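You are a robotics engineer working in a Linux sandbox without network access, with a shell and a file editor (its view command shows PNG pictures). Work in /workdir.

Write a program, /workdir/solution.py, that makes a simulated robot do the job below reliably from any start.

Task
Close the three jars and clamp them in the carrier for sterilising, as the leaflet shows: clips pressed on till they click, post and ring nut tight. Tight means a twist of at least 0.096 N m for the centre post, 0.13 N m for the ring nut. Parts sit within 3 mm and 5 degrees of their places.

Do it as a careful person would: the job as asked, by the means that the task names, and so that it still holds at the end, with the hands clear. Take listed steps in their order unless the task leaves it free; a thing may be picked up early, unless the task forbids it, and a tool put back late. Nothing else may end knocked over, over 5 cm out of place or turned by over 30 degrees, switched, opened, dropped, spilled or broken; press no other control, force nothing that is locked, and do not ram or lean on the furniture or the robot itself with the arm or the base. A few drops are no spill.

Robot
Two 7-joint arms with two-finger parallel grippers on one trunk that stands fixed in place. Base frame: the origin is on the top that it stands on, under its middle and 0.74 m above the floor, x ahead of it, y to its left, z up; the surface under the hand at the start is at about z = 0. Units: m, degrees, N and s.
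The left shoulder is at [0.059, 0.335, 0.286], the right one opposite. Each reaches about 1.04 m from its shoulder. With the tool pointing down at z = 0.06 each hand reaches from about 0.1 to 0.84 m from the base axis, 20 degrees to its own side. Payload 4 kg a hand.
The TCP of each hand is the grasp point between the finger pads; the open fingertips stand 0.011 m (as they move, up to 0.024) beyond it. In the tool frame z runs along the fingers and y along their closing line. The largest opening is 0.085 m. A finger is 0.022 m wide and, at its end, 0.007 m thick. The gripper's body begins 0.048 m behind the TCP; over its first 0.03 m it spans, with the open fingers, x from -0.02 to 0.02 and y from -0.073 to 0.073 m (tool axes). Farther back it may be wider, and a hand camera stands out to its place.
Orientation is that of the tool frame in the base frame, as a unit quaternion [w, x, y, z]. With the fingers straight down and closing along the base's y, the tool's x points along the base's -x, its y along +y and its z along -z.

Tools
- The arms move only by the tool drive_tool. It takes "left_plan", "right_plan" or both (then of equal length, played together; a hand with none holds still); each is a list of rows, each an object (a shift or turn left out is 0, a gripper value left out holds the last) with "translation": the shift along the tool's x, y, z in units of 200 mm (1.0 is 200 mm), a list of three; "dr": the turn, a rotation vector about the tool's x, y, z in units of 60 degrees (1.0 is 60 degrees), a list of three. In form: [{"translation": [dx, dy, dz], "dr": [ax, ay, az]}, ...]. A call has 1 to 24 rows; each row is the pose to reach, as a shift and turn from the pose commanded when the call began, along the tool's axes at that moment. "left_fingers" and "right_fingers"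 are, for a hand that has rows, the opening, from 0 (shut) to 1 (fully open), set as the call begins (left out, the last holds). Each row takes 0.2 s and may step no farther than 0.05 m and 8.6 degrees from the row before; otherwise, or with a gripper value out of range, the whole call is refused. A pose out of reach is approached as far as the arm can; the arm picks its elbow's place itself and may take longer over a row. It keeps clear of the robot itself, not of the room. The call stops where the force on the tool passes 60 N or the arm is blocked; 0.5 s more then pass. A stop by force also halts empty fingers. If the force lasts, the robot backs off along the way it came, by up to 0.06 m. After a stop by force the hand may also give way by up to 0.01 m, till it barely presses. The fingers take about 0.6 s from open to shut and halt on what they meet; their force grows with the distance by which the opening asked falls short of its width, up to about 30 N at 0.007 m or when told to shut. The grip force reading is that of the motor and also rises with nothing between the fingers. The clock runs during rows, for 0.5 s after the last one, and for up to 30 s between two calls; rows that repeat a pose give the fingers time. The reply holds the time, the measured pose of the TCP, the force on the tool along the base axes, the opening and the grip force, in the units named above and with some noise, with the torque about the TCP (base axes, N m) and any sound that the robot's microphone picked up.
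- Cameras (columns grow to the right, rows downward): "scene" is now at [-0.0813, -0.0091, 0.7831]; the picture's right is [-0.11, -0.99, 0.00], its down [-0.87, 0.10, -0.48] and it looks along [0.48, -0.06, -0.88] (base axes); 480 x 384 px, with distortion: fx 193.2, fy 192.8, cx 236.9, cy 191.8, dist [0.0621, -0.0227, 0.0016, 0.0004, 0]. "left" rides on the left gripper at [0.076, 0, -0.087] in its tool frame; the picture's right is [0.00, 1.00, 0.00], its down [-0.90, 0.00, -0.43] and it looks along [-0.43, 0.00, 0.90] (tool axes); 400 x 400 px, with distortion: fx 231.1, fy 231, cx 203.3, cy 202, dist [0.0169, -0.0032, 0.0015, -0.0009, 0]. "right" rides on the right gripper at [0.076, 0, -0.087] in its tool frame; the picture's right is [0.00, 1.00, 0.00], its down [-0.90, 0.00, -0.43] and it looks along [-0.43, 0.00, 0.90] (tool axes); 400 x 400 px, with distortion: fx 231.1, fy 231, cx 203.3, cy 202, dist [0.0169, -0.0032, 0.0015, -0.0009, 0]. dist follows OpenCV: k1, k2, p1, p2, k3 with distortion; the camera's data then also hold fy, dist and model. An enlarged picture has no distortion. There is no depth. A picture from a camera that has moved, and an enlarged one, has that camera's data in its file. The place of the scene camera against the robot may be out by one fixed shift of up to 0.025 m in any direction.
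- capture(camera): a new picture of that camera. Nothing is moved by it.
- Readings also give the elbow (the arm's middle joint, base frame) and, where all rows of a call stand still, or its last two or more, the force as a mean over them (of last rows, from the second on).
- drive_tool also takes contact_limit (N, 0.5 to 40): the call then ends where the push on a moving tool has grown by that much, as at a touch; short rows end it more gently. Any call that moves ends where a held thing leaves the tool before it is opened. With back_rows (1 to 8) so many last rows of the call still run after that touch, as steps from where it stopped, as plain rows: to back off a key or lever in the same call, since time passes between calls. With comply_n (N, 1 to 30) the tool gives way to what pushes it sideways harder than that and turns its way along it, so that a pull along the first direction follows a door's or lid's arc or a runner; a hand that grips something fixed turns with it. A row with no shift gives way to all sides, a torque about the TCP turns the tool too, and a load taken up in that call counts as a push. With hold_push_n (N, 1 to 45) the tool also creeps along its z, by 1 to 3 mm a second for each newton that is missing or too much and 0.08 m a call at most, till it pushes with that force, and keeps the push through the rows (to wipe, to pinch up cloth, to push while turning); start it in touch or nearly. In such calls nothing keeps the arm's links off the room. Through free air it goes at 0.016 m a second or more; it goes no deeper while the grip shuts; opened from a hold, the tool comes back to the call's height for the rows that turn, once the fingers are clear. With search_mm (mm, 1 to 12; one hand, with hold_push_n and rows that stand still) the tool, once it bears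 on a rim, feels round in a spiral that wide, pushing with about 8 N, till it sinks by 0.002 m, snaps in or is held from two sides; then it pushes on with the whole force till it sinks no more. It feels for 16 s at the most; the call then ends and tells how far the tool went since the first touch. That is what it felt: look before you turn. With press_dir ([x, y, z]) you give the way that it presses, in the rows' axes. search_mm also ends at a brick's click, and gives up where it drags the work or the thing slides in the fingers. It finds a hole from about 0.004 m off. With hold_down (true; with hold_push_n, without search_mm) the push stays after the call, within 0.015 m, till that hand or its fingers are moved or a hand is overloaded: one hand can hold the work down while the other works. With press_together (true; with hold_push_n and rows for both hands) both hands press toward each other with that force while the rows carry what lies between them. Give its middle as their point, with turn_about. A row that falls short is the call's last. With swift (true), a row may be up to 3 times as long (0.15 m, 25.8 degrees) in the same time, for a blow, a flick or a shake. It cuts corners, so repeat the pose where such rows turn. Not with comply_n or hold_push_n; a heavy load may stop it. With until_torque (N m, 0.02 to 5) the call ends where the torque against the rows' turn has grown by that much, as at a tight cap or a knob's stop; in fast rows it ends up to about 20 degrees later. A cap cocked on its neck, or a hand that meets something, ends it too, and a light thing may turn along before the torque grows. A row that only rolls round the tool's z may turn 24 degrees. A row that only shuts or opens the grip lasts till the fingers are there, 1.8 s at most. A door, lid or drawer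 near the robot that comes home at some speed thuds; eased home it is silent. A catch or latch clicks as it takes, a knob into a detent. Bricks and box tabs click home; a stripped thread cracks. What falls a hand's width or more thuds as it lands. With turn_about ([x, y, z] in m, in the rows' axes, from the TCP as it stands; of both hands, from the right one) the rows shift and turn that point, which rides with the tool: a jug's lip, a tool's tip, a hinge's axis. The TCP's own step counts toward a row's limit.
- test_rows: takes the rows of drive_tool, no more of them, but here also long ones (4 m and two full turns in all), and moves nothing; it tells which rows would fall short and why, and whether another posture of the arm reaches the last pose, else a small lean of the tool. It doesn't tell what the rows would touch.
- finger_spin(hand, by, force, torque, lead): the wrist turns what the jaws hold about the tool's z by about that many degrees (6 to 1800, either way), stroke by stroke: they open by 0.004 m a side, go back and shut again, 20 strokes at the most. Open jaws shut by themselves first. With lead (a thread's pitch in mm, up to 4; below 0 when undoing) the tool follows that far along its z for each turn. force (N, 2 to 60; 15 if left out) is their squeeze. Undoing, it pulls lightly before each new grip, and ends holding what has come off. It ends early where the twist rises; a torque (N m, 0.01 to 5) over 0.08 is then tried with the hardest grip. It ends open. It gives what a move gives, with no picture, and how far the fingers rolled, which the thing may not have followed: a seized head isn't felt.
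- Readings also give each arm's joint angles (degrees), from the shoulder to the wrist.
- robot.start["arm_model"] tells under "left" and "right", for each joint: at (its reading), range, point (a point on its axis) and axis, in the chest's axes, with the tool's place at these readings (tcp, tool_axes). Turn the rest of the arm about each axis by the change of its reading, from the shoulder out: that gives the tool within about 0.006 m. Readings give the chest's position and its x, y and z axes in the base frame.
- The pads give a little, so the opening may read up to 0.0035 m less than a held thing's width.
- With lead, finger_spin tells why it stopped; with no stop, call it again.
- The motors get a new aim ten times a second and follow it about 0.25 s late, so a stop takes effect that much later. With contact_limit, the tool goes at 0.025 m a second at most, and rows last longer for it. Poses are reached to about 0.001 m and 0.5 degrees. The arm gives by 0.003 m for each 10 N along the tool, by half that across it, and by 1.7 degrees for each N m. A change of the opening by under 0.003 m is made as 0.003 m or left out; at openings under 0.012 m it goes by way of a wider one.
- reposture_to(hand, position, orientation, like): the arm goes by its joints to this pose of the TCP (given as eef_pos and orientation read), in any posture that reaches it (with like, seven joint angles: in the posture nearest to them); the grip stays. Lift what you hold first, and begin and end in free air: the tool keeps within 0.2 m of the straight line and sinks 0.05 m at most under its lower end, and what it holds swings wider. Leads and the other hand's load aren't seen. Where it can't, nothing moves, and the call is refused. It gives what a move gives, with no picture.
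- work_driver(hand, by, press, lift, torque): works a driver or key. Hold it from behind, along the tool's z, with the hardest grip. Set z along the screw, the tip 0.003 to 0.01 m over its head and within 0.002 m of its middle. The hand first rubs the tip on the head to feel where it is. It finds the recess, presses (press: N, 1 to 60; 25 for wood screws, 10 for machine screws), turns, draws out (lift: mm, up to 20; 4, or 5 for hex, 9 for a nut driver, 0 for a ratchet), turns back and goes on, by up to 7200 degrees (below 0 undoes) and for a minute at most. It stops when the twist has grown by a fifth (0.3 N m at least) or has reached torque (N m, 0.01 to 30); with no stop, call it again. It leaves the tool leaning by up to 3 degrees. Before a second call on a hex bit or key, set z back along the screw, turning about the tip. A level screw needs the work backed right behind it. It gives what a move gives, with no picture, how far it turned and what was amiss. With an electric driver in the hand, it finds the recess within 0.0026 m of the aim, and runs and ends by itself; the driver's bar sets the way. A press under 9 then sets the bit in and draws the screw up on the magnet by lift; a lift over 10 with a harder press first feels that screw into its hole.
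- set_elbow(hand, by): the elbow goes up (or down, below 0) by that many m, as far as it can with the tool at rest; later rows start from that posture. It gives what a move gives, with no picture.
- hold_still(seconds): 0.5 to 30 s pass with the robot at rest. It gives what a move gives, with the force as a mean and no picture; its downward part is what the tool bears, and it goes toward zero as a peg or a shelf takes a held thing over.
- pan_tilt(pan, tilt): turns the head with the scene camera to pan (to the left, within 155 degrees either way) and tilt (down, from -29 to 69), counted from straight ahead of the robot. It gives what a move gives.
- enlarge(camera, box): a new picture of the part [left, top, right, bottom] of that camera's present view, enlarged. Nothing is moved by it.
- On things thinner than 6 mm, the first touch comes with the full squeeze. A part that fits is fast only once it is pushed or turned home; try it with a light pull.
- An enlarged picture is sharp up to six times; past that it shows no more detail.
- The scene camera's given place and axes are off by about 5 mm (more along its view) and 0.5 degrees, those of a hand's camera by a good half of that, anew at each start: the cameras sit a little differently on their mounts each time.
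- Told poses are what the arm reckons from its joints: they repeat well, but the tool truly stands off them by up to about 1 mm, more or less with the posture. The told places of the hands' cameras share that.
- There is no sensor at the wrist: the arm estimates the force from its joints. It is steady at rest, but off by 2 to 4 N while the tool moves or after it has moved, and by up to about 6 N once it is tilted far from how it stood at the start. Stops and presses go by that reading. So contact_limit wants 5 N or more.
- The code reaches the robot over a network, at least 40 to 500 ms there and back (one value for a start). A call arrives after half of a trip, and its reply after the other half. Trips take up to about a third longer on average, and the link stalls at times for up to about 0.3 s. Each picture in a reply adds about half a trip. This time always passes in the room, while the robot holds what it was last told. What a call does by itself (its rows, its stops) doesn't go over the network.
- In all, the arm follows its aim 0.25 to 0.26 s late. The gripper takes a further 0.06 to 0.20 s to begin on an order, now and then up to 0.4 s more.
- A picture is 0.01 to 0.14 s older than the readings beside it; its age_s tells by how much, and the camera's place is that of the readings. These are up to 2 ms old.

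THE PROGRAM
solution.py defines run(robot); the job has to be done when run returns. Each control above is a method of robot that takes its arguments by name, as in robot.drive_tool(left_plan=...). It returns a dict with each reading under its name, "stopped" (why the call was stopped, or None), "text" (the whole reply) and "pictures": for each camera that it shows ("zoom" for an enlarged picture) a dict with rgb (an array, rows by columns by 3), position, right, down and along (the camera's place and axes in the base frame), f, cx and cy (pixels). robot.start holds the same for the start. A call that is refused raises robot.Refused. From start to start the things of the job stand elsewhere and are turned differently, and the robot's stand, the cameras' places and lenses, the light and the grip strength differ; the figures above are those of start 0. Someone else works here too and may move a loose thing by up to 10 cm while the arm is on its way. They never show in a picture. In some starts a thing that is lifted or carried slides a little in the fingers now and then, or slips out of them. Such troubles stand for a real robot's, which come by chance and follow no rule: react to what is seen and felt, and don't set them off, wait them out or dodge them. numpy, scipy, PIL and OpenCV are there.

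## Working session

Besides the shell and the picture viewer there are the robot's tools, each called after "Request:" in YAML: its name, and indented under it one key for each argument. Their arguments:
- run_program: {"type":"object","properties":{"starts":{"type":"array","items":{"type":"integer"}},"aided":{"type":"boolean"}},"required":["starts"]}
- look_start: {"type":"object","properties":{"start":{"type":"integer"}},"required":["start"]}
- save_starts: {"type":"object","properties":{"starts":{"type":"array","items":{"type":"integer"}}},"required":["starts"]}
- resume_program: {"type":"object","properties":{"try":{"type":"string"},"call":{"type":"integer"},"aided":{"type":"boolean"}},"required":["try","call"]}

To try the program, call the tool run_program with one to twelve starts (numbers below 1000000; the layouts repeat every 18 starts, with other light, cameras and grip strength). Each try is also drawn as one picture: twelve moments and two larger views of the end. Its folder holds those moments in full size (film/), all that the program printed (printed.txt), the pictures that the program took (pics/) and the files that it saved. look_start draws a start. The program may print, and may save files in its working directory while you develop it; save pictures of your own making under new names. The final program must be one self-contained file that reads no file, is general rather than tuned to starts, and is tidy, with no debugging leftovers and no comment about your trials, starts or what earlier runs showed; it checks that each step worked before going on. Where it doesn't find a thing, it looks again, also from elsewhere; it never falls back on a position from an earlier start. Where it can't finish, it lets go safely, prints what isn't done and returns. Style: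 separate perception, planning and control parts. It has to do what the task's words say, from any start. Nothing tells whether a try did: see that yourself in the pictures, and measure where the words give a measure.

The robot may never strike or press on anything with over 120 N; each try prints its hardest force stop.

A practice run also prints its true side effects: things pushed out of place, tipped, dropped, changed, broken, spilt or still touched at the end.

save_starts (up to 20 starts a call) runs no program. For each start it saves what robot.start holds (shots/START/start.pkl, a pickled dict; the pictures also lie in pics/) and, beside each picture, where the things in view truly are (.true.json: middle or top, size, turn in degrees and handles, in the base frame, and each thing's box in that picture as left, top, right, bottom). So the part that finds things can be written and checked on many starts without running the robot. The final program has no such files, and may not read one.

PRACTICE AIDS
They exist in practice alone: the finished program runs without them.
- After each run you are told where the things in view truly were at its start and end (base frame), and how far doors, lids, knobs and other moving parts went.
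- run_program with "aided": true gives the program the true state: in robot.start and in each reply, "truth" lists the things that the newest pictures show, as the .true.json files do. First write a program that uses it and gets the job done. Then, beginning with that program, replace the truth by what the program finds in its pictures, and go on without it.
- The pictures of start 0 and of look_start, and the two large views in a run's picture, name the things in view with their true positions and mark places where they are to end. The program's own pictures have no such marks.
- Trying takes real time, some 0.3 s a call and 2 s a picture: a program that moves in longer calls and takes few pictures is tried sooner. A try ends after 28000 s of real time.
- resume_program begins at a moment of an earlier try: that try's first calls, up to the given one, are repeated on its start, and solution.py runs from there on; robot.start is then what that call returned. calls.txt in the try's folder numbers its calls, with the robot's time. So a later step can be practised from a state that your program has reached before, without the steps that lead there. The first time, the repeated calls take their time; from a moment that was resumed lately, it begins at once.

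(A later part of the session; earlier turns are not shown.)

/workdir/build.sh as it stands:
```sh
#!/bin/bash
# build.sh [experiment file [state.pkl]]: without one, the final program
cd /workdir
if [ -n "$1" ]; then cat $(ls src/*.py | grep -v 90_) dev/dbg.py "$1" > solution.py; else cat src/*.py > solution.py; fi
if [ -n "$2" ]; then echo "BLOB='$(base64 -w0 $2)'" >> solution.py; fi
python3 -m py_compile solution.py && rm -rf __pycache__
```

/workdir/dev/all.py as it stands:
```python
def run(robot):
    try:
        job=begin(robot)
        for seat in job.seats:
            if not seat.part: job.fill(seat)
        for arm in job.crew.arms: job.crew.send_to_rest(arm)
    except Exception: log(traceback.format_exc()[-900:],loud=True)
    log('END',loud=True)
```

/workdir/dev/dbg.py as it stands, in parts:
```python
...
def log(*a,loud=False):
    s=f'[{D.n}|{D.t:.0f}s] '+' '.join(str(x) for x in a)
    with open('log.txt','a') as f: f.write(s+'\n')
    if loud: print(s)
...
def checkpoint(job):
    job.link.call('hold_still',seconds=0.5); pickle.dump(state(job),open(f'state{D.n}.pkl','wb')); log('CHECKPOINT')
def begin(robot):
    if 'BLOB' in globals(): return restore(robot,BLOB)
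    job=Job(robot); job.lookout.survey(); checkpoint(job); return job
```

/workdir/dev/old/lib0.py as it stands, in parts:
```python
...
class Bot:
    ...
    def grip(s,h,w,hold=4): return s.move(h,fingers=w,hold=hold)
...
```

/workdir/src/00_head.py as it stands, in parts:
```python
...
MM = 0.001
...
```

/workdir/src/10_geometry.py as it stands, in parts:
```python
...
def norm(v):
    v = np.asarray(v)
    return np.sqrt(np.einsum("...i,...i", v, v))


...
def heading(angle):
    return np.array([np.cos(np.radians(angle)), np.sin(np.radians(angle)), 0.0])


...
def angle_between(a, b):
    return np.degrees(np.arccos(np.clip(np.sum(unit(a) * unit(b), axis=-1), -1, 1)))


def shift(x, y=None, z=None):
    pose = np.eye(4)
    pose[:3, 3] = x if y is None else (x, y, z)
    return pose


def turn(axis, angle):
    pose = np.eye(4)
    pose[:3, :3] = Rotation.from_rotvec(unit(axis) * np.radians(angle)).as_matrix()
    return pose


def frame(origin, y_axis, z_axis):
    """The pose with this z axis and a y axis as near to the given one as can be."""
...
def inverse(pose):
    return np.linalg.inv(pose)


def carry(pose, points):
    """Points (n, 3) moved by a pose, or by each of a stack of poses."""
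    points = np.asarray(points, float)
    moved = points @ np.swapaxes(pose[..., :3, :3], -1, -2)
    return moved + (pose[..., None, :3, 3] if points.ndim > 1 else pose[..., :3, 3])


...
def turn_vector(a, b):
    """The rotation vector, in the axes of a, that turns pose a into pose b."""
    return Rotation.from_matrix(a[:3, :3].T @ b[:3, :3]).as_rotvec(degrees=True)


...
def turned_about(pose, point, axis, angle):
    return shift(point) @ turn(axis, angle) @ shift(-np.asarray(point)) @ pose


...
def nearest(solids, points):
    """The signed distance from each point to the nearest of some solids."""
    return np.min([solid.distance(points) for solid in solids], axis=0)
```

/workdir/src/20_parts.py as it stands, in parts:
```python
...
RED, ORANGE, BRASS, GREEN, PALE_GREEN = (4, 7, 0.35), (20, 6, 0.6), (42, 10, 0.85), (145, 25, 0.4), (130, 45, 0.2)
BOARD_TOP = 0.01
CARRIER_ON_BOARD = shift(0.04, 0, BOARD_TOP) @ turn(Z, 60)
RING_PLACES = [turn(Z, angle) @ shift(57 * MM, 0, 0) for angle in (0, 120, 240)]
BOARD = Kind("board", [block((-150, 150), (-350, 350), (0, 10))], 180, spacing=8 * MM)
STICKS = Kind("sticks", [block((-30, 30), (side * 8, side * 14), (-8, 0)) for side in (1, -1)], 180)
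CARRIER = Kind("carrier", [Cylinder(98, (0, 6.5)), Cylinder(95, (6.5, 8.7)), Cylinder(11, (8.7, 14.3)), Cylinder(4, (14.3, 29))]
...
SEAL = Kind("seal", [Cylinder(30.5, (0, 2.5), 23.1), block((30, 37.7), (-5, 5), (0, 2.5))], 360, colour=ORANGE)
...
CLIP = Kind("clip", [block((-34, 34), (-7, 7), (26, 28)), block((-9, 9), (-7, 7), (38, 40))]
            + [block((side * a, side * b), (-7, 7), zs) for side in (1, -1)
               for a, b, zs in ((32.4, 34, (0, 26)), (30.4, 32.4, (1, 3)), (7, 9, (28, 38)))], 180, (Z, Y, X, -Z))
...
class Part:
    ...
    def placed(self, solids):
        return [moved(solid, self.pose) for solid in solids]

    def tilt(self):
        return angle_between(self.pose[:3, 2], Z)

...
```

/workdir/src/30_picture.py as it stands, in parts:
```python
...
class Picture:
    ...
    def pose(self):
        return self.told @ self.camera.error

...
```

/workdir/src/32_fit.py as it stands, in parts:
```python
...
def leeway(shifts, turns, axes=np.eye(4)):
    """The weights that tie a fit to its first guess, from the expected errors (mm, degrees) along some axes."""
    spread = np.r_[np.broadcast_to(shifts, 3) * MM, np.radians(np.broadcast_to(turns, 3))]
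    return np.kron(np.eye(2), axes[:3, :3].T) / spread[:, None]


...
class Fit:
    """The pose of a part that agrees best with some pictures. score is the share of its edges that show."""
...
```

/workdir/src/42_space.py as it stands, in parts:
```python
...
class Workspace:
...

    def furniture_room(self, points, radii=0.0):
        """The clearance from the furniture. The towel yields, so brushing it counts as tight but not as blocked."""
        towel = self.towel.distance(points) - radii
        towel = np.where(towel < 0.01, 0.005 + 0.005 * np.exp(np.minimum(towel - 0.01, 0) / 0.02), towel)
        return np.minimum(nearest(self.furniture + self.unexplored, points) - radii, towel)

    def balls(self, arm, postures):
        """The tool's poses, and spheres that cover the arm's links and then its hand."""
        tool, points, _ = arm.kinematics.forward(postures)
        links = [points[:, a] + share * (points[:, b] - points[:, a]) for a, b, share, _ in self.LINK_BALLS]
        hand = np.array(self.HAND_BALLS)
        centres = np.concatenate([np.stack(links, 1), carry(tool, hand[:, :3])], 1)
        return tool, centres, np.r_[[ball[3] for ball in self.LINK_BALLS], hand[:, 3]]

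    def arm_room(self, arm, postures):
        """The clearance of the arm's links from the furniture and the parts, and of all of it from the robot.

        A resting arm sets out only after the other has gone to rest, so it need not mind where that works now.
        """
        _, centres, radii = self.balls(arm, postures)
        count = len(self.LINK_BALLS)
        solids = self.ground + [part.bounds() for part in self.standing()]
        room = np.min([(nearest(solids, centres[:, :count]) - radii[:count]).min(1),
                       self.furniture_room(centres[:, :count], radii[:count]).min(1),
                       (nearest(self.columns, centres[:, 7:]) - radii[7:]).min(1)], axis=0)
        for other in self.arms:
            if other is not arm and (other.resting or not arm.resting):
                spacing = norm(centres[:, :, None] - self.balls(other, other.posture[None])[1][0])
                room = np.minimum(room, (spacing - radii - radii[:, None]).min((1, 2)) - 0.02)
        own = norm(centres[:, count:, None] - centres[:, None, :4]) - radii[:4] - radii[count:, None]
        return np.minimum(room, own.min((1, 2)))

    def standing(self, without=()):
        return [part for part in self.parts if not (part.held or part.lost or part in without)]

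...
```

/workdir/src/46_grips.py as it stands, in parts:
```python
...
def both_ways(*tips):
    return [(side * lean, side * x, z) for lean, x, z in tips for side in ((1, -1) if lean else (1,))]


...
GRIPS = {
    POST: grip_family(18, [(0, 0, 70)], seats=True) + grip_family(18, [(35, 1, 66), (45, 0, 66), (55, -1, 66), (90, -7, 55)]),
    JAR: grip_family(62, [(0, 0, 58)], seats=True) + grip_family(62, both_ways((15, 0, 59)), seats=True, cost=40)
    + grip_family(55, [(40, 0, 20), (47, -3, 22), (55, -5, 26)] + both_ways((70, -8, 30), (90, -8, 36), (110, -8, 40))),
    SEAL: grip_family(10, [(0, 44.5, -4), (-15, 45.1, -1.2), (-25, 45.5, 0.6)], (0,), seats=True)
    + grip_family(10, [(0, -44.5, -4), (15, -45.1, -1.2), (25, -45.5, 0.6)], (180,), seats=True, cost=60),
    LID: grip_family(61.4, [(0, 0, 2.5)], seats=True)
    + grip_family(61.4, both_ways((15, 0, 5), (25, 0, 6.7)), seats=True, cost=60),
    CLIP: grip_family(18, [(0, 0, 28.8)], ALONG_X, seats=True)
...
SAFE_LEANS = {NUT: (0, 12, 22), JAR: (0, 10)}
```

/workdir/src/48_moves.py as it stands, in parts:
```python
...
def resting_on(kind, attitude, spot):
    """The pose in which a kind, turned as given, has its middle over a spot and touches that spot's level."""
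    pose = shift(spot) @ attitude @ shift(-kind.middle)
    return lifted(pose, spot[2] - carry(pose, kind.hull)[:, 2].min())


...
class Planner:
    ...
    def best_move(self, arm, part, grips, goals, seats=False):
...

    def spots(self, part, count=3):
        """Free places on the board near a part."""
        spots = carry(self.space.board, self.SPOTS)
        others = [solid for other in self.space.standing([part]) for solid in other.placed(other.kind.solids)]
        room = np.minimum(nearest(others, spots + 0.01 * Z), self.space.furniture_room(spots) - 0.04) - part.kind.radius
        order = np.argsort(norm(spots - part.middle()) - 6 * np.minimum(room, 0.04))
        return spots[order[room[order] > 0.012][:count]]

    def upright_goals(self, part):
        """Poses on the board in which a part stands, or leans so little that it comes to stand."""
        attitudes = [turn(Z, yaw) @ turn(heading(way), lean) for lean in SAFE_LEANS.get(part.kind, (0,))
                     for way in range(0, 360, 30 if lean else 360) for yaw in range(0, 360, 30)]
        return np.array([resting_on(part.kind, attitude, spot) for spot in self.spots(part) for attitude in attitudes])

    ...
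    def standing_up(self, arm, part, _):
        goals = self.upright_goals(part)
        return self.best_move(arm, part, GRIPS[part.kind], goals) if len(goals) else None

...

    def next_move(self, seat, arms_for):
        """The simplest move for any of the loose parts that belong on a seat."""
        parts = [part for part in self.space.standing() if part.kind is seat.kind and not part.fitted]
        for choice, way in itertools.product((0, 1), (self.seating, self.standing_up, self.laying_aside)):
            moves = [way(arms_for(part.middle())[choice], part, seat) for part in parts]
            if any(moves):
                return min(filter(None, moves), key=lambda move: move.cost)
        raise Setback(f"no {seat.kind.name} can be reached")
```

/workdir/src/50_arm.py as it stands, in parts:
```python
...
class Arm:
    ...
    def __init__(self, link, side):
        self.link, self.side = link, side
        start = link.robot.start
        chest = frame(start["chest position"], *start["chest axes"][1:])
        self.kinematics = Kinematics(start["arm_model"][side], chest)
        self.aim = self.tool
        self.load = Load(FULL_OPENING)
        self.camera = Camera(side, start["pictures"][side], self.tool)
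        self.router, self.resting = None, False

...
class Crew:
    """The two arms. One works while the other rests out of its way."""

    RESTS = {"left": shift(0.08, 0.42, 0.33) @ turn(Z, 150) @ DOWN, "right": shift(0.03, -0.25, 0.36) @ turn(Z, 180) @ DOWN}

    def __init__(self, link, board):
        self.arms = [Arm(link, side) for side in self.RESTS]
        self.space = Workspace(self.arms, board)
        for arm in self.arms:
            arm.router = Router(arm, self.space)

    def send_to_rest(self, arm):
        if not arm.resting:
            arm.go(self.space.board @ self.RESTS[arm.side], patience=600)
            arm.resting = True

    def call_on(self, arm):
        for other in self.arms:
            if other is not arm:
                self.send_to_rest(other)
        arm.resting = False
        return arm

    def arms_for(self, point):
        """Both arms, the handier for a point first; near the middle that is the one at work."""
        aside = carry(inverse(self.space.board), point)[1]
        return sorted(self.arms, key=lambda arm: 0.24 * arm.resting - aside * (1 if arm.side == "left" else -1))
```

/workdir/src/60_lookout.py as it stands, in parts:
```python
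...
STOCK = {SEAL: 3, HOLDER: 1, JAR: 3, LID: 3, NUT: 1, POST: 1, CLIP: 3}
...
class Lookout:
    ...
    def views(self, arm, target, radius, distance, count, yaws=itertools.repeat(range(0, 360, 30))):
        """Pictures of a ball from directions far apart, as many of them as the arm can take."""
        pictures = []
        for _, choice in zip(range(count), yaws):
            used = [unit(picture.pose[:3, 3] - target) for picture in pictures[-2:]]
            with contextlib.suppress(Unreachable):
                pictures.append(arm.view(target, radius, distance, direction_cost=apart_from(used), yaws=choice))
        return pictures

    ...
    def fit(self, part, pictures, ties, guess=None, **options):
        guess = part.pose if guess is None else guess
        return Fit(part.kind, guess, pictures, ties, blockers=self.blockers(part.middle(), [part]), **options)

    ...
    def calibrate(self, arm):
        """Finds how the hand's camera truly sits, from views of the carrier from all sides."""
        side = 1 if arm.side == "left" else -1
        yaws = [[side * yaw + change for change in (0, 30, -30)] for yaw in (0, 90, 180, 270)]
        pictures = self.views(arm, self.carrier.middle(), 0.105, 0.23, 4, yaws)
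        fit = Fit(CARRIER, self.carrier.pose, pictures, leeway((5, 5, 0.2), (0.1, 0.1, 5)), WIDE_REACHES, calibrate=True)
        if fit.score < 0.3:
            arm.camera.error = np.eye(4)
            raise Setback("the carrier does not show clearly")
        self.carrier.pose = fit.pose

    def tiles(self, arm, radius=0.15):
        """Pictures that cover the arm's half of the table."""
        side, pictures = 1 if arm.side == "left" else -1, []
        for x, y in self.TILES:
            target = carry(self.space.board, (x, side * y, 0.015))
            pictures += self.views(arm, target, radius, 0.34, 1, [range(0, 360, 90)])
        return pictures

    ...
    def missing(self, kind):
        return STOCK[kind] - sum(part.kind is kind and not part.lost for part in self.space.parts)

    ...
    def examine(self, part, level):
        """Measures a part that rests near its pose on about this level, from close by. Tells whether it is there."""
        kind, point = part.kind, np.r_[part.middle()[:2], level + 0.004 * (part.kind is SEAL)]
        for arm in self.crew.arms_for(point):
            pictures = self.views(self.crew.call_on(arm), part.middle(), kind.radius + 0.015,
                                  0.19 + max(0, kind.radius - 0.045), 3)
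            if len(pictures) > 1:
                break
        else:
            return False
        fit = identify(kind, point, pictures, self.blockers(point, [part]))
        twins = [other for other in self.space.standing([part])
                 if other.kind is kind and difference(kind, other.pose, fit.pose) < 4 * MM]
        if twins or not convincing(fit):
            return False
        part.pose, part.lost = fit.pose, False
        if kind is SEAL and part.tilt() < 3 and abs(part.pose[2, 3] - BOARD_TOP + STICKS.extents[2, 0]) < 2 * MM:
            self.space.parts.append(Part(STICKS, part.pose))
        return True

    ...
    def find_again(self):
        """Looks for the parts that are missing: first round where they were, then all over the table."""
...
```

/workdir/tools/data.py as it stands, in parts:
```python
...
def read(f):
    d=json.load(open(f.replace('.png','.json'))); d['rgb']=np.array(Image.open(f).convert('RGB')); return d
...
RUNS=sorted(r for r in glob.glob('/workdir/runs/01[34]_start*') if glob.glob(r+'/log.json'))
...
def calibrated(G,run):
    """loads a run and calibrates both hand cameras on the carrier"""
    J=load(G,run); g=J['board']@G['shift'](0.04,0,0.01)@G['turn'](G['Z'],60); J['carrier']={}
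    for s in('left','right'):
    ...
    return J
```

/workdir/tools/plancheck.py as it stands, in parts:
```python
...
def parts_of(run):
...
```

```bash
cd /workdir && export OMP_NUM_THREADS=1 && python3 - <<'E'
p='src/48_moves.py'; s=open(p).read()
old=s[s.index("    def spots("):s.index("    def upright_goals")]
new='''    def spots(self, arm, part, count=3):
        """Free places on the board where an arm works at ease."""
        spots = carry(self.space.board, self.SPOTS)
        others = [solid for other in self.space.standing([part]) for solid in other.placed(other.kind.solids)]
        room = np.minimum(nearest(others, spots + 0.01 * Z), self.space.furniture_room(spots) - 0.04) - part.kind.radius
        order = np.argsort(norm(self.SPOTS - (0.01, 0.2 * arm.sign, 0)) - 6 * np.minimum(room, 0.04))
        return spots[order[room[order] > 0.012][:count]]

'''
s=s.replace(old,new)
s=s.replace("def upright_goals(self, part):","def upright_goals(self, arm, part):").replace("self.spots(part","self.spots(arm, part").replace("self.upright_goals(part)","self.upright_goals(arm, part)")
open(p,'w').write(s)
p='src/50_arm.py'; s=open(p).read()
s=s.replace("        self.link, self.side = link, side\n","        self.link, self.side, self.sign = link, side, 1 if side == \"left\" else -1\n")
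s=s.replace('aside * (1 if arm.side == "left" else -1))','aside * arm.sign)')
open(p,'w').write(s)
p='src/60_lookout.py'; s=open(p).read()
s=s.replace('''        side = 1 if arm.side == "left" else -1
        yaws = [[side * yaw''','''        yaws = [[arm.sign * yaw''')
s=s.replace('''        side, pictures = 1 if arm.side == "left" else -1, []''','''        pictures = []''').replace("(x, side * y, 0.015)","(x, arm.sign * y, 0.015)")
open(p,'w').write(s)
E
./build.sh dev/all.py; time python3 tools/plancheck.py 18 19 20 21 23 24 25 26
```

```text
   r clip (-153,-311,18|y121 t90) w68 room 4.7 pitch 55->35 DOWN (0,-230,10|y-60 t0) cost 251 cpu 1.3+0.4 sim 20
   r clip (68,-261,17|y82 t89) w14 room 3.6 pitch 1->0 DOWN (-20,-188,17|y84 t90) cost 498 cpu 4.2+0.1 sim 12
   r clip (-20,-188,17|y84 t90) w68 room 3.5 pitch 45->45 DOWN (0,-230,10|y-60 t0) cost 321 cpu 1.1+0.2 sim 15
   r clip (-72,-267,17|y-70 t89) w68 room 3.1 pitch 21->20 DOWN (8,-208,17|y-156 t90) cost 531 cpu 2.4+0.1 sim 13
   r clip (8,-208,17|y-156 t90) w68 room 3.5 pitch 45->45 DOWN (0,-230,10|y-60 t0) cost 420 cpu 0.6+0.6 sim 23
   r nut (-180,48,15|y88 t91) w28 room 7.0 pitch 19->53 DOWN (-40,-190,15|y-90 t22) cost 434 cpu 3.8+1.7 sim 30
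   r nut (-40,-190,10|y-90 t0) w6 room 21.0 pitch 0->0 SEAT (40,0,138|y-45 t0) cost 193 cpu 0.4+1.7 sim 29
0 sim 354
   l jar (-140,136,11|y-6 t0) w62 room 30.0 pitch 0->0 SEAT (68,-49,19|y60 t0) cost 85 cpu 0.9+1.0 sim 28
   FAIL lid no free way for the left arm
   r clip (60,-353,18|y165 t91) w68 room 4.5 pitch 46->45 DOWN (-50,-150,10|y-120 t0) cost 265 cpu 1.4+0.7 sim 20
   r clip (-34,-232,18|y14 t89) w14 room 4.5 pitch 15->15 DOWN (-20,-228,17|y84 t90) cost 481 cpu 3.2+0.1 sim 12
   r clip (-20,-228,17|y84 t90) w68 room 3.5 pitch 45->45 DOWN (0,-270,10|y-30 t0) cost 271 cpu 1.1+0.2 sim 15
   l clip (-102,-320,17|y4 t89) w68 room 3.5 pitch 21->20 DOWN (30,192,17|y84 t90) cost 626 cpu 2.3+2.0 sim 32
   FAIL clip no free way for the left arm
   FAIL nut no nut can be reached
1 sim 267
   r clip (-53,-261,17|y-172 t90) w68 room 3.6 pitch 45->45 DOWN (0,-230,10|y-60 t0) cost 344 cpu 1.1+0.6 sim 25
   FAIL clip no clip can be reached
   FAIL clip no clip can be reached
   r nut (-125,130,27|y38 t106) w28 room 13.1 pitch 1->15 DOWN (3,-204,24|y-6 t90) cost 347 cpu 6.0+0.3 sim 15
   r nut (3,-204,24|y-6 t90) w28 room 10.1 pitch 15->53 DOWN (-55,-181,15|y30 t22) cost 391 cpu 2.2+1.3 sim 29
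   r nut (-55,-181,10|y30 t0) w6 room 10.0 pitch 25->25 DOWN (-50,-190,10|y30 t0) cost 111 cpu 0.4+0.4 sim 26
   r nut (-50,-190,10|y30 t0) w6 room 19.0 pitch 25->25 DOWN (-50,-190,10|y30 t0) cost 34 cpu 0.4+0.1 sim 8
2 sim 290
   l post (-110,69,11|y-13 t0) w18 room 30.0 pitch 0->0 SEAT (40,0,24|y-15 t0) cost 43 cpu 0.6+3.2 sim 41
   l jar (-132,163,12|y-7 t0) w62 room 30.0 pitch 0->0 SEAT (68,-49,19|y60 t0) cost 84 cpu 1.0+1.2 sim 28
   FAIL lid no lid can be reached
   r clip (68,-302,18|y-36 t89) w68 room 4.4 pitch 21->20 DOWN (8,-208,17|y-156 t90) cost 488 cpu 2.6+0.1 sim 14
   r clip (8,-208,17|y-156 t90) w68 room 3.5 pitch 45->45 DOWN (0,-230,10|y-60 t0) cost 411 cpu 0.7+0.6 sim 25
   l clip (-91,-278,17|y-88 t88) w14 room 4.0 pitch 16->15 DOWN (70,188,17|y-96 t90) cost 540 cpu 1.4+1.3 sim 27
   FAIL clip no free way for the left arm
   FAIL clip no free way for the left arm
   l nut (-141,33,30|y-90 t121) w28 room 3.3 pitch 47->53 DOWN (-41,155,15|y-60 t22) cost 533 cpu 1.0+1.5 sim 27
3 sim 309
   r post (-111,69,10|y-8 t0) w18 room 30.0 pitch 0->0 SEAT (40,0,24|y-45 t0) cost 43 cpu 8.0+0.5 sim 31
   l jar (104,165,11|y-10 t0) w62 room 30.0 pitch 0->0 SEAT (68,49,19|y-30 t0) cost 38 cpu 2.3+0.8 sim 27
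   FAIL seal no free way for the right arm
   r clip (45,-307,18|y-39 t89) w68 room 3.8 pitch 21->20 DOWN (8,-208,17|y-156 t90) cost 530 cpu 1.8+0.1 sim 14
   r clip (8,-208,17|y-156 t90) w68 room 3.5 pitch 45->45 DOWN (0,-230,10|y-60 t0) cost 433 cpu 0.6+0.7 sim 34
   r clip (0,-230,10|y-60 t0) w18 room 28.0 pitch 35->35 DOWN (0,-230,10|y-60 t0) cost 86 cpu 0.9+0.1 sim 9
   r clip (0,-230,10|y-60 t0) w18 room 28.0 pitch 35->35 DOWN (0,-230,10|y-60 t0) cost 81 cpu 0.9+0.1 sim 8
   r clip (0,-230,10|y-60 t0) w18 room 28.0 pitch 35->35 DOWN (0,-230,10|y-60 t0) cost 81 cpu 0.9+0.1 sim 8
   r clip (0,-230,10|y-60 t0) w18 room 28.0 pitch 35->35 DOWN (0,-230,10|y-60 t0) cost 81 cpu 0.9+0.1 sim 8
   r clip (0,-230,10|y-60 t0) w18 room 28.0 pitch 35->35 DOWN (0,-230,10|y-60 t0) cost 81 cpu 0.9+0.1 sim 8
   r clip (0,-230,10|y-60 t0) w18 room 28.0 pitch 35->35 DOWN (0,-230,10|y-60 t0) cost 81 cpu 0.9+0.1 sim 8
   r clip (0,-230,10|y-60 t0) w18 room 28.0 pitch 35->35 DOWN (0,-230,10|y-60 t0) cost 81 cpu 0.9+0.1 sim 8
   r clip (0,-230,10|y-60 t0) w18 room 28.0 pitch 35->35 DOWN (0,-230,10|y-60 t0) cost 81 cpu 0.9+0.1 sim 8
   r clip (0,-230,10|y-60 t0) w18 room 28.0 pitch 35->35 DOWN (0,-230,10|y-60 t0) cost 81 cpu 0.9+0.1 sim 8
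   r clip (0,-230,10|y-60 t0) w18 room 28.0 pitch 35->35 DOWN (0,-230,10|y-60 t0) cost 81 cpu 0.9+0.1 sim 8
   r nut (-117,10,10|y90 t0) w6 room 5.5 pitch 25->25 DOWN (50,-190,10|y30 t0) cost 117 cpu 0.5+0.3 sim 12
5 sim 343
   l jar (183,174,27|y-0 t88) w55 room 22.1 pitch 2->3 DOWN (15,210,44|y150 t93) cost 338 cpu 4.0+0.2 sim 13
   l jar (15,210,44|y150 t93) w55 room 23.4 pitch 38->55 DOWN (-50,190,10|y-120 t0) cost 134 cpu 1.2+0.2 sim 13
   l jar (-184,152,27|y-172 t87) w55 room 18.8 pitch 23->17 DOWN (70,225,44|y60 t93) cost 368 cpu 2.1+0.1 sim 12
   l jar (70,225,44|y60 t93) w55 room 11.0 pitch 38->55 DOWN (50,190,10|y-120 t0) cost 156 cpu 1.3+0.2 sim 13
   r clip (-47,-296,17|y93 t89) w68 room 3.5 pitch 44->45 DOWN (0,-230,10|y-60 t0) cost 293 cpu 1.3+1.0 sim 23
   r clip (36,-355,16|y-90 t90) w14 room 3.8 pitch 20->28 DOWN (8,-248,17|y-156 t90) cost 556 cpu 1.7+0.1 sim 13
   r clip (8,-248,17|y-156 t90) w68 room 3.5 pitch 35->55 DOWN (0,-230,10|y30 t0) cost 333 cpu 1.2+0.8 sim 27
   r clip (0,-230,10|y30 t0) w18 room 30.0 pitch 0->0 SEAT (-17,0,82|y90 t0) cost 203 cpu 0.1+1.1 sim 27
   FAIL clip no free way for the left arm
   l nut (-114,9,10|y90 t0) w6 room 4.8 pitch 25->25 DOWN (0,190,10|y60 t0) cost 196 cpu 0.4+0.5 sim 19
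6 sim 347
   FAIL seal no free way for the right arm
   FAIL lid no lid can be reached
   r clip (-0,-290,10|y90 t1) w14 room 8.7 pitch 30->30 DOWN (0,-190,10|y90 t0) cost 113 cpu 0.9+0.1 sim 11
   r clip (67,-305,17|y-169 t90) w68 room 3.2 pitch 45->45 DOWN (0,-230,10|y-60 t0) cost 291 cpu 1.0+0.2 sim 17
   r clip (0,-230,10|y-60 t0) w18 room 28.0 pitch 35->35 DOWN (0,-230,10|y-60 t0) cost 86 cpu 0.8+0.1 sim 9
   r clip (0,-230,10|y-60 t0) w18 room 28.0 pitch 35->35 DOWN (0,-230,10|y-60 t0) cost 81 cpu 0.9+0.1 sim 8
   r clip (0,-230,10|y-60 t0) w18 room 28.0 pitch 35->35 DOWN (0,-230,10|y-60 t0) cost 81 cpu 0.8+0.1 sim 8
   r clip (0,-230,10|y-60 t0) w18 room 28.0 pitch 35->35 DOWN (0,-230,10|y-60 t0) cost 81 cpu 0.8+0.1 sim 8
   r clip (0,-230,10|y-60 t0) w18 room 28.0 pitch 35->35 DOWN (0,-230,10|y-60 t0) cost 81 cpu 0.8+0.1 sim 8
   r clip (0,-230,10|y-60 t0) w18 room 28.0 pitch 35->35 DOWN (0,-230,10|y-60 t0) cost 81 cpu 0.8+0.1 sim 8
   r clip (0,-230,10|y-60 t0) w18 room 28.0 pitch 35->35 DOWN (0,-230,10|y-60 t0) cost 81 cpu 0.9+0.1 sim 8
   r nut (-174,121,13|y69 t91) w28 room 2.9 pitch 19->53 DOWN (-115,-90,15|y0 t22) cost 551 cpu 1.3+0.7 sim 20
   r nut (-115,-90,10|y0 t0) w6 room 21.5 pitch 25->25 DOWN (-115,-100,10|y0 t0) cost 101 cpu 0.5+0.6 sim 15
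   r nut (-115,-100,10|y0 t0) w6 room 25.1 pitch 25->25 DOWN (-115,-100,10|y0 t0) cost 63 cpu 0.5+0.1 sim 8
   r nut (-115,-100,10|y0 t0) w6 room 25.1 pitch 25->25 DOWN (-115,-100,10|y0 t0) cost 63 cpu 0.5+0.1 sim 8
7 sim 298
   l jar (-118,157,12|y-15 t0) w62 room 30.0 pitch 0->0 SEAT (-17,0,19|y30 t0) cost 77 cpu 0.8+0.4 sim 26
   l jar (177,158,28|y2 t87) w55 room 13.8 pitch 3->3 DOWN (15,210,44|y150 t93) cost 315 cpu 1.8+0.1 sim 11
   l jar (15,210,44|y150 t93) w55 room 23.4 pitch 38->55 DOWN (0,190,10|y-150 t0) cost 196 cpu 1.0+0.4 sim 19
   r clip (100,-355,18|y165 t90) w18 room 4.6 pitch 0->0 DOWN (8,-208,17|y-156 t90) cost 612 cpu 1.8+0.1 sim 13
   r clip (8,-208,17|y-156 t90) w68 room 3.5 pitch 45->45 DOWN (-50,-230,10|y-60 t0) cost 375 cpu 0.8+2.2 sim 43
   r clip (-50,-230,10|y-60 t0) w18 room 28.0 pitch 35->35 DOWN (-50,-230,10|y-60 t0) cost 86 cpu 1.1+0.1 sim 9
   r clip (-50,-230,10|y-60 t0) w18 room 28.0 pitch 35->35 DOWN (-50,-230,10|y-60 t0) cost 81 cpu 1.1+0.1 sim 8
   r clip (-50,-230,10|y-60 t0) w18 room 28.0 pitch 35->35 DOWN (-50,-230,10|y-60 t0) cost 81 cpu 1.1+0.1 sim 8
   r clip (-50,-230,10|y-60 t0) w18 room 28.0 pitch 35->35 DOWN (-50,-230,10|y-60 t0) cost 81 cpu 1.1+0.1 sim 8
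   r clip (-50,-230,10|y-60 t0) w18 room 28.0 pitch 35->35 DOWN (-50,-230,10|y-60 t0) cost 81 cpu 1.1+0.1 sim 8
   r clip (-50,-230,10|y-60 t0) w18 room 28.0 pitch 35->35 DOWN (-50,-230,10|y-60 t0) cost 81 cpu 1.1+0.1 sim 8
   r clip (-50,-230,10|y-60 t0) w18 room 28.0 pitch 35->35 DOWN (-50,-230,10|y-60 t0) cost 81 cpu 1.1+0.1 sim 8
   r clip (-50,-230,10|y-60 t0) w18 room 28.0 pitch 35->35 DOWN (-50,-230,10|y-60 t0) cost 81 cpu 1.1+0.1 sim 8
   r clip (-50,-230,10|y-60 t0) w18 room 28.0 pitch 35->35 DOWN (-50,-230,10|y-60 t0) cost 81 cpu 1.1+0.1 sim 8
   r clip (-50,-230,10|y-60 t0) w18 room 28.0 pitch 35->35 DOWN (-50,-230,10|y-60 t0) cost 81 cpu 1.1+0.1 sim 8
   r nut (-170,50,14|y152 t89) w28 room 2.7 pitch 24->53 DOWN (55,-221,15|y-30 t22) cost 571 (retry) cpu 1.3+3.3 sim 32
8 sim 395
real	6m10.074s
user	6m7.413s
sys	0m0.626s
```

Request:
run_program:
  starts: [0,4]
  aided: true

```text
start 0: the program ran to its end; ended at 16 s after 7 calls; force stops 0; side effects: none; picture: runs/015_start0/film.png
truly, at the start (base frame, m): little coulis jar middle [0.247, 0.106, 0.05], turned 169.0 degrees; rubber seal middle [0.269, 0.235, 0.019], turned -90.0 degrees; glass lid middle [0.235, -0.237, 0.018], turned -93.0 degrees; little coulis jar middle [0.371, 0.096, 0.05], turned -8.0 degrees; rubber seal middle [0.365, 0.235, 0.019], turned -90.0 degrees; glass lid middle [0.365, -0.24, 0.018], turned -90.0 degrees; little coulis jar middle [0.47, 0.152, 0.05], turned -179.0 degrees; rubber seal middle [0.461, 0.235, 0.019], turned -90.0 degrees; glass lid middle [0.461, -0.24, 0.018], turned -90.0 degrees; three-armed holder middle [0.278, -0.13, 0.018], turned 90.0 degrees; spring clip middle [0.274, -0.329, 0.017], turned -70.0 degrees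; spring clip middle [0.228, -0.355, 0.017], turned 121.0 degrees; spring clip middle [0.453, -0.319, 0.017], turned 83.0 degrees; centre post middle [0.255, 0.015, 0.072], turned -90.0 degrees; ring nut middle [0.212, -0.008, 0.014], turned 88.0 degrees; jar carrier leaflet middle [0.629, -0.204, 0.133], turned -90.0 degrees
truly, at the end (base frame, m): little coulis jar middle [0.247, 0.106, 0.05], turned 169.0 degrees; rubber seal middle [0.269, 0.235, 0.019], turned -90.0 degrees; glass lid middle [0.235, -0.237, 0.018], turned -93.0 degrees; little coulis jar middle [0.371, 0.096, 0.05], turned -8.0 degrees; rubber seal middle [0.365, 0.235, 0.019], turned -90.0 degrees; glass lid middle [0.365, -0.24, 0.018], turned -90.0 degrees; little coulis jar middle [0.47, 0.152, 0.05], turned -179.0 degrees; rubber seal middle [0.461, 0.235, 0.019], turned -90.0 degrees; glass lid middle [0.461, -0.24, 0.018], turned -90.0 degrees; three-armed holder middle [0.278, -0.13, 0.018], turned 90.0 degrees; spring clip middle [0.274, -0.329, 0.017], turned -70.0 degrees; spring clip middle [0.228, -0.355, 0.017], turned 121.0 degrees; spring clip middle [0.453, -0.319, 0.017], turned 83.0 degrees; centre post middle [0.255, 0.015, 0.072], turned -90.0 degrees; ring nut middle [0.212, -0.008, 0.014], turned 88.0 degrees; jar carrier leaflet middle [0.629, -0.204, 0.133], turned -90.0 degrees
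[7|15s] calibrate SETBACK the carrier does not show clearly
[7|15s] Traceback (most recent call last):
  File "solution.py", line 2109, in run
    job=begin(robot)
  File "solution.py", line 2106, in begin
    job=Job(robot); job.lookout.survey(); checkpoint(job); return job
                    ~~~~~~~~~~~~~~~~~~^^
  File "solution.py", line 2068, in outer
    try: r=inner(self,*a,**k)
           ~~~~~^^^^^^^^^^^^^
  File "solution.py", line 1734, in survey
    self.calibrate(self.crew.call_on(arm))
    ~~~~~~~~~~~~~~^^^^^^^^^^^^^^^^^^^^^^^^
  File "solution.py", line 2068, in outer
    try: r=inner(self,*a,**k)
           ~~~~~^^^^^^^^^^^^^
  File "solution.py", line 1713, in calibrate
    raise Setback("the carrier does not show clearly")
<run_path>.Setback: the carrier does not show clearly

[7|15s] END

start 4: the program ran to its end; ended at 11 s after 7 calls; force stops 0; side effects: none; picture: runs/015_start4/film.png
truly, at the start (base frame, m): little coulis jar middle [0.169, 0.14, 0.05], turned 122.0 degrees; rubber seal middle [0.219, 0.235, 0.019], turned -90.0 degrees; glass lid middle [0.23, -0.262, 0.018], turned 78.0 degrees; little coulis jar middle [0.343, 0.112, 0.05], turned 148.0 degrees; rubber seal middle [0.315, 0.235, 0.019], turned -90.0 degrees; glass lid middle [0.315, -0.24, 0.018], turned -90.0 degrees; little coulis jar middle [0.445, 0.116, 0.05], turned -44.0 degrees; rubber seal middle [0.411, 0.235, 0.019], turned -90.0 degrees; glass lid middle [0.411, -0.24, 0.018], turned -90.0 degrees; three-armed holder middle [0.228, -0.13, 0.018], turned 90.0 degrees; spring clip middle [0.244, -0.412, 0.016], turned 31.0 degrees; spring clip middle [0.315, -0.345, 0.03], turned -90.0 degrees; spring clip middle [0.449, -0.358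, 0.017], turned -88.0 degrees; centre post middle [0.205, 0.015, 0.072], turned -90.0 degrees; ring nut middle [0.155, -0.036, 0.015], turned -90.0 degrees; jar carrier leaflet middle [0.591, -0.214, 0.133], turned -90.0 degrees
truly, at the end (base frame, m): little coulis jar middle [0.169, 0.14, 0.05], turned 122.0 degrees; rubber seal middle [0.219, 0.235, 0.019], turned -90.0 degrees; glass lid middle [0.23, -0.262, 0.018], turned 78.0 degrees; little coulis jar middle [0.343, 0.112, 0.05], turned 148.0 degrees; rubber seal middle [0.315, 0.235, 0.019], turned -90.0 degrees; glass lid middle [0.315, -0.24, 0.018], turned -90.0 degrees; little coulis jar middle [0.445, 0.116, 0.05], turned -44.0 degrees; rubber seal middle [0.411, 0.235, 0.019], turned -90.0 degrees; glass lid middle [0.411, -0.24, 0.018], turned -90.0 degrees; three-armed holder middle [0.228, -0.13, 0.018], turned 90.0 degrees; spring clip middle [0.244, -0.412, 0.016], turned 31.0 degrees; spring clip middle [0.315, -0.345, 0.03], turned -90.0 degrees; spring clip middle [0.449, -0.358, 0.017], turned -88.0 degrees; centre post middle [0.205, 0.015, 0.072], turned -90.0 degrees; ring nut middle [0.155, -0.036, 0.015], turned -90.0 degrees; carrier base middle [0.355, -0.055, 0.025], turned -90.0 degrees
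[7|11s] calibrate SETBACK the carrier does not show clearly
[7|11s] Traceback (most recent call last):
  File "solution.py", line 2109, in run
    job=begin(robot)
  File "solution.py", line 2106, in begin
    job=Job(robot); job.lookout.survey(); checkpoint(job); return job
                    ~~~~~~~~~~~~~~~~~~^^
  File "solution.py", line 2068, in outer
    try: r=inner(self,*a,**k)
           ~~~~~^^^^^^^^^^^^^
  File "solution.py", line 1734, in survey
    self.calibrate(self.crew.call_on(arm))
    ~~~~~~~~~~~~~~^^^^^^^^^^^^^^^^^^^^^^^^
  File "solution.py", line 2068, in outer
    try: r=inner(self,*a,**k)
           ~~~~~^^^^^^^^^^^^^
  File "solution.py", line 1713, in calibrate
    raise Setback("the carrier does not show clearly")
<run_path>.Setback: the carrier does not show clearly

[7|11s] END
```

```bash
cd /workdir && export OMP_NUM_THREADS=1 && cat > /tmp/d.py <<'E'
import sys; sys.path.insert(0,'/workdir/tools')
from plancheck import *
np.set_printoptions(precision=1,suppress=True,linewidth=200)
for run in RUNS:
    board,poses=parts_of(run); J=calibrated(G,run)
    print(run[-2:],'L',J['cams']['left'].error[:3,3]*1e3,turn_vector(np.eye(4),J['cams']['left'].error).round(2).tolist(),'R',J['cams']['right'].error[:3,3]*1e3,turn_vector(np.eye(4),J['cams']['right'].error).round(2).tolist(),[ (inverse(board@CARRIER_ON_BOARD)@f.pose)[:3,3]*1e3 for f in J['carrier'].values()],[round(turn_vector(board@CARRIER_ON_BOARD,f.pose)[2],2).item() for f in J['carrier'].values()])
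    out={}
    for n,p in poses:
        if n in('post','jar','seal','lid','holder') and angle_between(p[:3,2],Z)<2.5: out.setdefault(n,[]).append(p[2,3]*1e3-(18 if n=='seal' else 10))
        if n=='clip' and abs(angle_between(p[:3,2],Z)-90)<2: out.setdefault(n,[]).append(carry(p,CLIP.middle)[2]*1e3-17)
    print('   ',' '.join(f'{n}{np.array(v)}' for n,v in sorted(out.items())))
    pics=[e['pic'] for e in J['log'] if e['tag']=='tile']
    f=Fit(BOARD,J['carrier']['left'].pose@inverse(CARRIER_ON_BOARD),pics,leeway((2,2,0.1),(0.05,0.05,1)))
    print('    board',(inverse(board)@f.pose)[:3,3]*1e3,round(turn_vector(board,f.pose)[2],2),round(f.score,2))
E
python3 /tmp/d.py
```

```text
18 L [-0.7 -0.4  0. ] [-0.21, 0.19, 0.06] R [-2.6  2.  -3.9] [-0.45, -0.23, 0.07] [array([-0.6, -0.1,  0. ]), array([ 0. , -0.5, -0.1])] [0.09, -0.38]
    clip[0.8 0.2 0.1] holder[-0.5] jar[2.2 1.9 1.9] lid[-0.1 -0.1 -0.3] post[0.8] seal[1.9 1.8 2.1]
    board [0.3 0.1 0.1] -0.06 0.73
19 L [ 0.8 -0.4 -0.6] [-0.28, 0.04, 0.09] R [1.  1.5 1.8] [-0.09, -0.13, -0.14] [array([ 1.4, -0.1, -0. ]), array([ 0.8, -0.9, -0. ])] [0.15, 0.08]
    clip[0.3 1.1 1.2] holder[-0.3] jar[1.3 1.6 1.5] lid[0.1 0.4] post[0.4] seal[1.4 1.5 1.4]
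    board [1.2 0.4 0.1] 0.13 0.74
20 L [-3.3 -0.1 -1.3] [-0.22, 0.13, -0.07] R [ 1.   1.5 -0.1] [-0.27, -0.13, -0.12] [array([ 0.3,  0.5, -0. ]), array([ 1.4,  0. , -0. ])] [0.19, -0.01]
    clip[-0.9  0.4] holder[-0.6] jar[1.7 1.8 1.8] lid[-0.1 -0.2] post[1.6] seal[1.8 1.7 1.9]
    board [0.3 0.5 0. ] 0.08 0.7
21 L [1.2 2.1 5.5] [-0.31, 0.02, -0.09] R [ 0.8  0.  -6. ] [-0.09, 0.08, 0.15] [array([ 0. , -0.7,  0. ]), array([-0.4,  0.3, -0.1])] [-0.28, -0.12]
    clip[1.3] holder[-0.8] jar[1.7 1.6 1.5] lid[-0.5 -0.2] post[0.6] seal[1.7 1.9 1.8]
    board [-0.1  0.2 -0. ] -0.19 0.73
23 L [ 0.9  1.1 -3.8] [-0.15, 0.08, -0.2] R [ 1.  -1.1 -2.1] [-0.14, 0.17, 0.05] [array([-0.2, -0.4, -0.1]), array([-0.4,  1. , -0. ])] [-0.25, 0.13]
    clip[0.9] holder[0.7] jar[1.4 1.5 1.3] lid[ 0.1 -0.1 -0.3] post[0.1] seal[1.1 1.  0.9]
    board [-1.3  0.  -0. ] -0.05 0.77
24 L [-0.6  1.5 -1.6] [-0.25, -0.15, -0.15] R [-0.2  1.9 -3.2] [-0.15, -0.17, -0.1] [array([-0.1, -0.2, -0.1]), array([-0.7, -0.8, -0.1])] [-0.03, 0.04]
    clip[ 0.3 -1. ] holder[-0.7] jar[1.5] lid[ 0.1 -0.3  0. ] post[0.8] seal[1.6 1.7 1.9]
    board [-0.1 -1.1  0. ] -0.03 0.8
25 L [ 1.3 -2.4 -4.8] [-0.31, -0.08, -0.07] R [ 1.  -2.5 -4.7] [-0.27, 0.08, 0.0] [array([ 0.2, -0.5,  0. ]), array([-0.6, -0. ,  0. ])] [0.21, -0.03]
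    clip[-0.] holder[-0.3] jar[0.1 0.4 0.2] lid[-0.9 -1.1] post[0.6] seal[0.3 0.2 0.4]
    board [-0.4 -0.3 -0.6] 0.07 0.73
26 L [-0.4 -0.1 -2.4] [-0.15, 0.12, 0.01] R [-3.  -2.1  6.1] [-0.14, 0.0, 0.19] [array([ 0.8,  0.1, -0. ]), array([ 0.4, -0.2,  0. ])] [0.06, 0.12]
    clip[0.9 1.  1.3] jar[1.7 1.8] lid[0.3 0.5 0.2] post[0.7] seal[1.8 1.9 1.6]
    board [0.4 0.6 0.2] 0.1 0.75
```

```bash
cd /workdir && export OMP_NUM_THREADS=1 && python3 - <<'E'
def sub(p,*pairs):
    s=open(p).read()
    for a,b in zip(pairs[::2],pairs[1::2]):
        assert a in s,(p,a); s=s.replace(a,b)
    open(p,'w').write(s)
def between(p,a,b,new):
    s=open(p).read(); i=s.index(a); j=s.index(b,i); open(p,'w').write(s[:i]+new+s[j:])
open('tools/ed.py','w').write('''def sub(p,*pairs):
    s=open(p).read()
    for a,b in zip(pairs[::2],pairs[1::2]):
        assert a in s,(p,a); s=s.replace(a,b)
    open(p,'w').write(s)
def between(p,a,b,new):
    s=open(p).read(); i=s.index(a); j=s.index(b,i+1) if b else len(s); open(p,'w').write(s[:i]+new+s[j:])
''')
sub('src/42_space.py',"""            if other is not arm and (other.resting or not arm.resting):
                spacing = norm(centres[:, :, None] - self.balls(other, other.posture[None])[1][0])
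""","""            if other is not arm:
                posture = other.rest_posture if arm.resting else other.posture
                spacing = norm(centres[:, :, None] - self.balls(other, posture[None])[1][0])
""","A resting arm sets out only after the other has gone to rest, so it need not mind where that works now.","A resting arm sets out only after the other has gone to rest, so that is where it has to expect it.")
sub('src/42_space.py',"    def furniture_room(","""    def settled(self, kind, pose):
        \"\"\"A measured pose, made level and set on the ground where it is nearly so.\"\"\"
        middle, axis = carry(pose, kind.middle), max(pose[:3, :3].T, key=lambda axis: abs(axis[2]))
        axis = axis * np.sign(axis[2])
        if 0.01 < angle_between(axis, Z) < 2 and (kind.period or abs(pose[2, 2]) > 0.9):
            pose = turned_about(pose, middle, np.cross(axis, Z), angle_between(axis, Z))
        height = nearest(self.ground, carry(pose, kind.surface)).min()
        if kind is SEAL and height > STICK_HEIGHT / 2:
            height -= STICK_HEIGHT
        return shift(0, 0, -height) @ pose if abs(height) < 3 * MM else pose

    def furniture_room(""")
sub('src/20_parts.py',"BOARD_TOP = 0.01\n","BOARD_TOP, STICK_HEIGHT = 10 * MM, 8 * MM\n","(side * 8, side * 14), (-8, 0))","(side * 8, side * 14), (-STICK_HEIGHT / MM, 0))")
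sub('src/50_arm.py',"self.router, self.resting = None, False","self.router, self.resting, self.rest_posture = None, False, self.posture",
"            arm.resting = True\n","            arm.resting, arm.rest_posture = True, arm.posture\n",
'shift(0.03, -0.25, 0.36) @ turn(Z, 180)','shift(0.17, -0.26, 0.44) @ turn(Z, 180)')
sub('src/60_lookout.py',"0.105, 0.23, 4, yaws","0.105, 0.28, 4, yaws",
"""        part.pose, part.lost = fit.pose, False
        if kind is SEAL and part.tilt() < 3 and abs(part.pose[2, 3] - BOARD_TOP + STICKS.extents[2, 0]) < 2 * MM:""",
"""        part.pose, part.lost = self.space.settled(kind, fit.pose), False
        if kind is SEAL and part.tilt() < 1 and abs(part.pose[2, 3] - BOARD_TOP - STICK_HEIGHT) < 1 * MM:""")
sub('src/46_grips.py',"both_ways((15, 0, 5), (25, 0, 6.7))","both_ways((15, -3, 5), (25, -4, 6.7), (35, -5, 8.5), (45, -5.5, 10))",
"(-25, 45.5, 0.6)]","(-25, 45.5, 0.6), (-35, 45.5, 2.5)]","(25, -45.5, 0.6)]","(25, -45.5, 0.6), (35, -45.5, 2.5)]")
between('src/48_moves.py',"    def spots(","    def next_move",'''    def spots(self, arm, part, count=3):
        """Free places on the board where an arm works at ease."""
        spots = carry(self.space.board, self.SPOTS)
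        others = [solid for other in self.space.standing([part]) for solid in other.placed(other.kind.solids)]
        room = np.minimum(nearest(others, spots + 0.01 * Z), self.space.furniture_room(spots) - 0.04) - part.kind.radius
        free = (room > 0.012) & (norm((spots - arm.kinematics.shoulder)[:, :2]) > 0.3)
        order = np.argsort(norm(self.SPOTS - (0.01, 0.2 * arm.sign, 0)) - 6 * np.minimum(room, 0.04))
        return spots[order[free[order]][:count]]

    def seating(self, arm, part, seat):
        return self.best_move(arm, part, [grip for grip in GRIPS[part.kind] if grip.seats], seat.poses(), seats=True)

    def relocation(self, arm, part, attitudes, leads_on):
        """A move to a spot on the board, in one of some attitudes, from which the part can be taken further."""
        goals = [resting_on(part.kind, attitude, spot) for spot in self.spots(arm, part) for attitude in attitudes]
        move = self.best_move(arm, part, GRIPS[part.kind], np.array(goals)) if goals else None
        if not move:
            return None
        pose = part.pose
        move.goals = list(itertools.islice(filter(leads_on, move.goals), 3))
        part.pose = pose
        return move if move.goals else None

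    def standing_up(self, arm, part, seat):
        """A move that leaves a part standing, or leaning so little that it comes to stand."""
        def leads_on(goal):
            part.pose = frame(np.r_[goal[:2, 3], BOARD_TOP], goal[:3, 1], Z)
            return self.seating(arm, part, seat)

        return self.relocation(arm, part, [
            turn(Z, yaw) @ turn(heading(way), lean) for lean in SAFE_LEANS.get(part.kind, (0,))
            for way in range(0, 360, 30 if lean else 360) for yaw in range(0, 360, 30)], leads_on)

    def laying_aside(self, arm, part, seat):
        """A move that leaves a part lying, but so that it can be stood up next."""
        def leads_on(goal):
            part.pose = goal
            return self.standing_up(arm, part, seat)

        rests = [rest * (side, side, 1) for rest in part.kind.rests[1:2] for side in (1, -1)]
        return self.relocation(arm, part, [turn(Z, yaw) @ inverse(frame(np.zeros(3), np.cross(rest, Z + 0.1 * X), rest))
                                           for rest in rests for yaw in range(0, 360, 30)], leads_on)

''')
E
cat > dev/survey.py <<'E'
def run(robot):
    try:
        job=begin(robot)
        if any(map(job.lookout.missing,STOCK)):
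            job.lookout.find_again(); checkpoint(job); log('again: missing',[k.name for k in STOCK if job.lookout.missing(k)],loud=True)
    except Exception: log(traceback.format_exc()[-600:],loud=True)
E
./build.sh dev/all.py
```

```text
(no output)
```

Request:
run_program:
  starts: [0]
  aided: true

```text
start 0: the program ran to its end; ended at 196 s after 87 calls; force stops 1, the hardest at 72 N; side effects: jar carrier post is still touched; picture: runs/016_start0/film.png
truly, at the start (base frame, m): little coulis jar middle [0.247, 0.106, 0.05], turned 169.0 degrees; rubber seal middle [0.269, 0.235, 0.019], turned -90.0 degrees; glass lid middle [0.235, -0.237, 0.018], turned -93.0 degrees; little coulis jar middle [0.371, 0.096, 0.05], turned -8.0 degrees; rubber seal middle [0.365, 0.235, 0.019], turned -90.0 degrees; glass lid middle [0.365, -0.24, 0.018], turned -90.0 degrees; little coulis jar middle [0.47, 0.152, 0.05], turned -179.0 degrees; rubber seal middle [0.461, 0.235, 0.019], turned -90.0 degrees; glass lid middle [0.461, -0.24, 0.018], turned -90.0 degrees; three-armed holder middle [0.278, -0.13, 0.018], turned 90.0 degrees; spring clip middle [0.274, -0.329, 0.017], turned -70.0 degrees; spring clip middle [0.228, -0.355, 0.017], turned 121.0 degrees; spring clip middle [0.453, -0.319, 0.017], turned 83.0 degrees; centre post middle [0.255, 0.015, 0.072], turned -90.0 degrees; ring nut middle [0.212, -0.008, 0.014], turned 88.0 degrees; jar carrier leaflet middle [0.629, -0.204, 0.133], turned -90.0 degrees
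truly, at the end (base frame, m): little coulis jar middle [0.247, 0.106, 0.05], turned 170.0 degrees; rubber seal middle [0.269, 0.235, 0.019], turned -90.0 degrees; glass lid middle [0.235, -0.237, 0.018], turned -93.0 degrees; little coulis jar middle [0.371, 0.096, 0.05], turned -8.0 degrees; rubber seal middle [0.365, 0.235, 0.019], turned -90.0 degrees; glass lid middle [0.365, -0.24, 0.018], turned -90.0 degrees; little coulis jar middle [0.47, 0.152, 0.05], turned -179.0 degrees; rubber seal middle [0.461, 0.235, 0.019], turned -90.0 degrees; glass lid middle [0.461, -0.24, 0.018], turned -90.0 degrees; three-armed holder middle [0.278, -0.13, 0.018], turned 90.0 degrees; spring clip middle [0.274, -0.329, 0.017], turned -70.0 degrees; spring clip middle [0.228, -0.355, 0.017], turned 122.0 degrees; spring clip middle [0.453, -0.319, 0.017], turned 83.0 degrees; centre post middle [0.261, 0.013, 0.073], turned -90.0 degrees; ring nut middle [0.212, -0.008, 0.014], turned 88.0 degrees; jar carrier work board middle [0.365, -0.055, 0.012], turned -90.0 degrees
[87|196s] !! drive_tool stopped in row 8 (left hand): the force on the tool passed its limit at 72 N (the readings are from 
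[87|196s] view SETBACK the left arm stopped on its way: stopped in row 8 (left hand): the force on the tool passed its limit at 72 N (the readings are from after the stop); the commanded pose is now the measured one
[87|196s] ews(self.crew.call_on(arm), part.middle(), kind.radius + 0.015,
                          0.19 + max(0, kind.radius - 0.045), 3)
  File "solution.py", line 1696, in views
    pictures.append(arm.view(target, radius, distance, direction_cost=apart_from(used), yaws=choice))
                    ~~~~~~~~^^^^^^^^^^^^^^^^^^^^^^^^^^^^^^^^^^^^^^^^^^^^^^^^^^^^^^^^^^^^^^^^^^^^^^^^
  File "solution.py", line 2085, in outer
    try: r=inner(self,*a,**k)
           ~~~~~^^^^^^^^^^^^^
  File "solution.py", line 1618, in view
    self.travel(route)
    ~~~~~~~~~~~^^^^^^^
  File "solution.py", line 1585, in travel
    raise Setback(f"the {self.side} arm stopped on its way: {reply['stopped']}")
<run_path>.Setback: the left arm stopped on its way: stopped in row 8 (left hand): the force on the tool passed its limit at 72 N (the readings are from after the stop); the commanded pose is now the measured one

[87|196s] END
```

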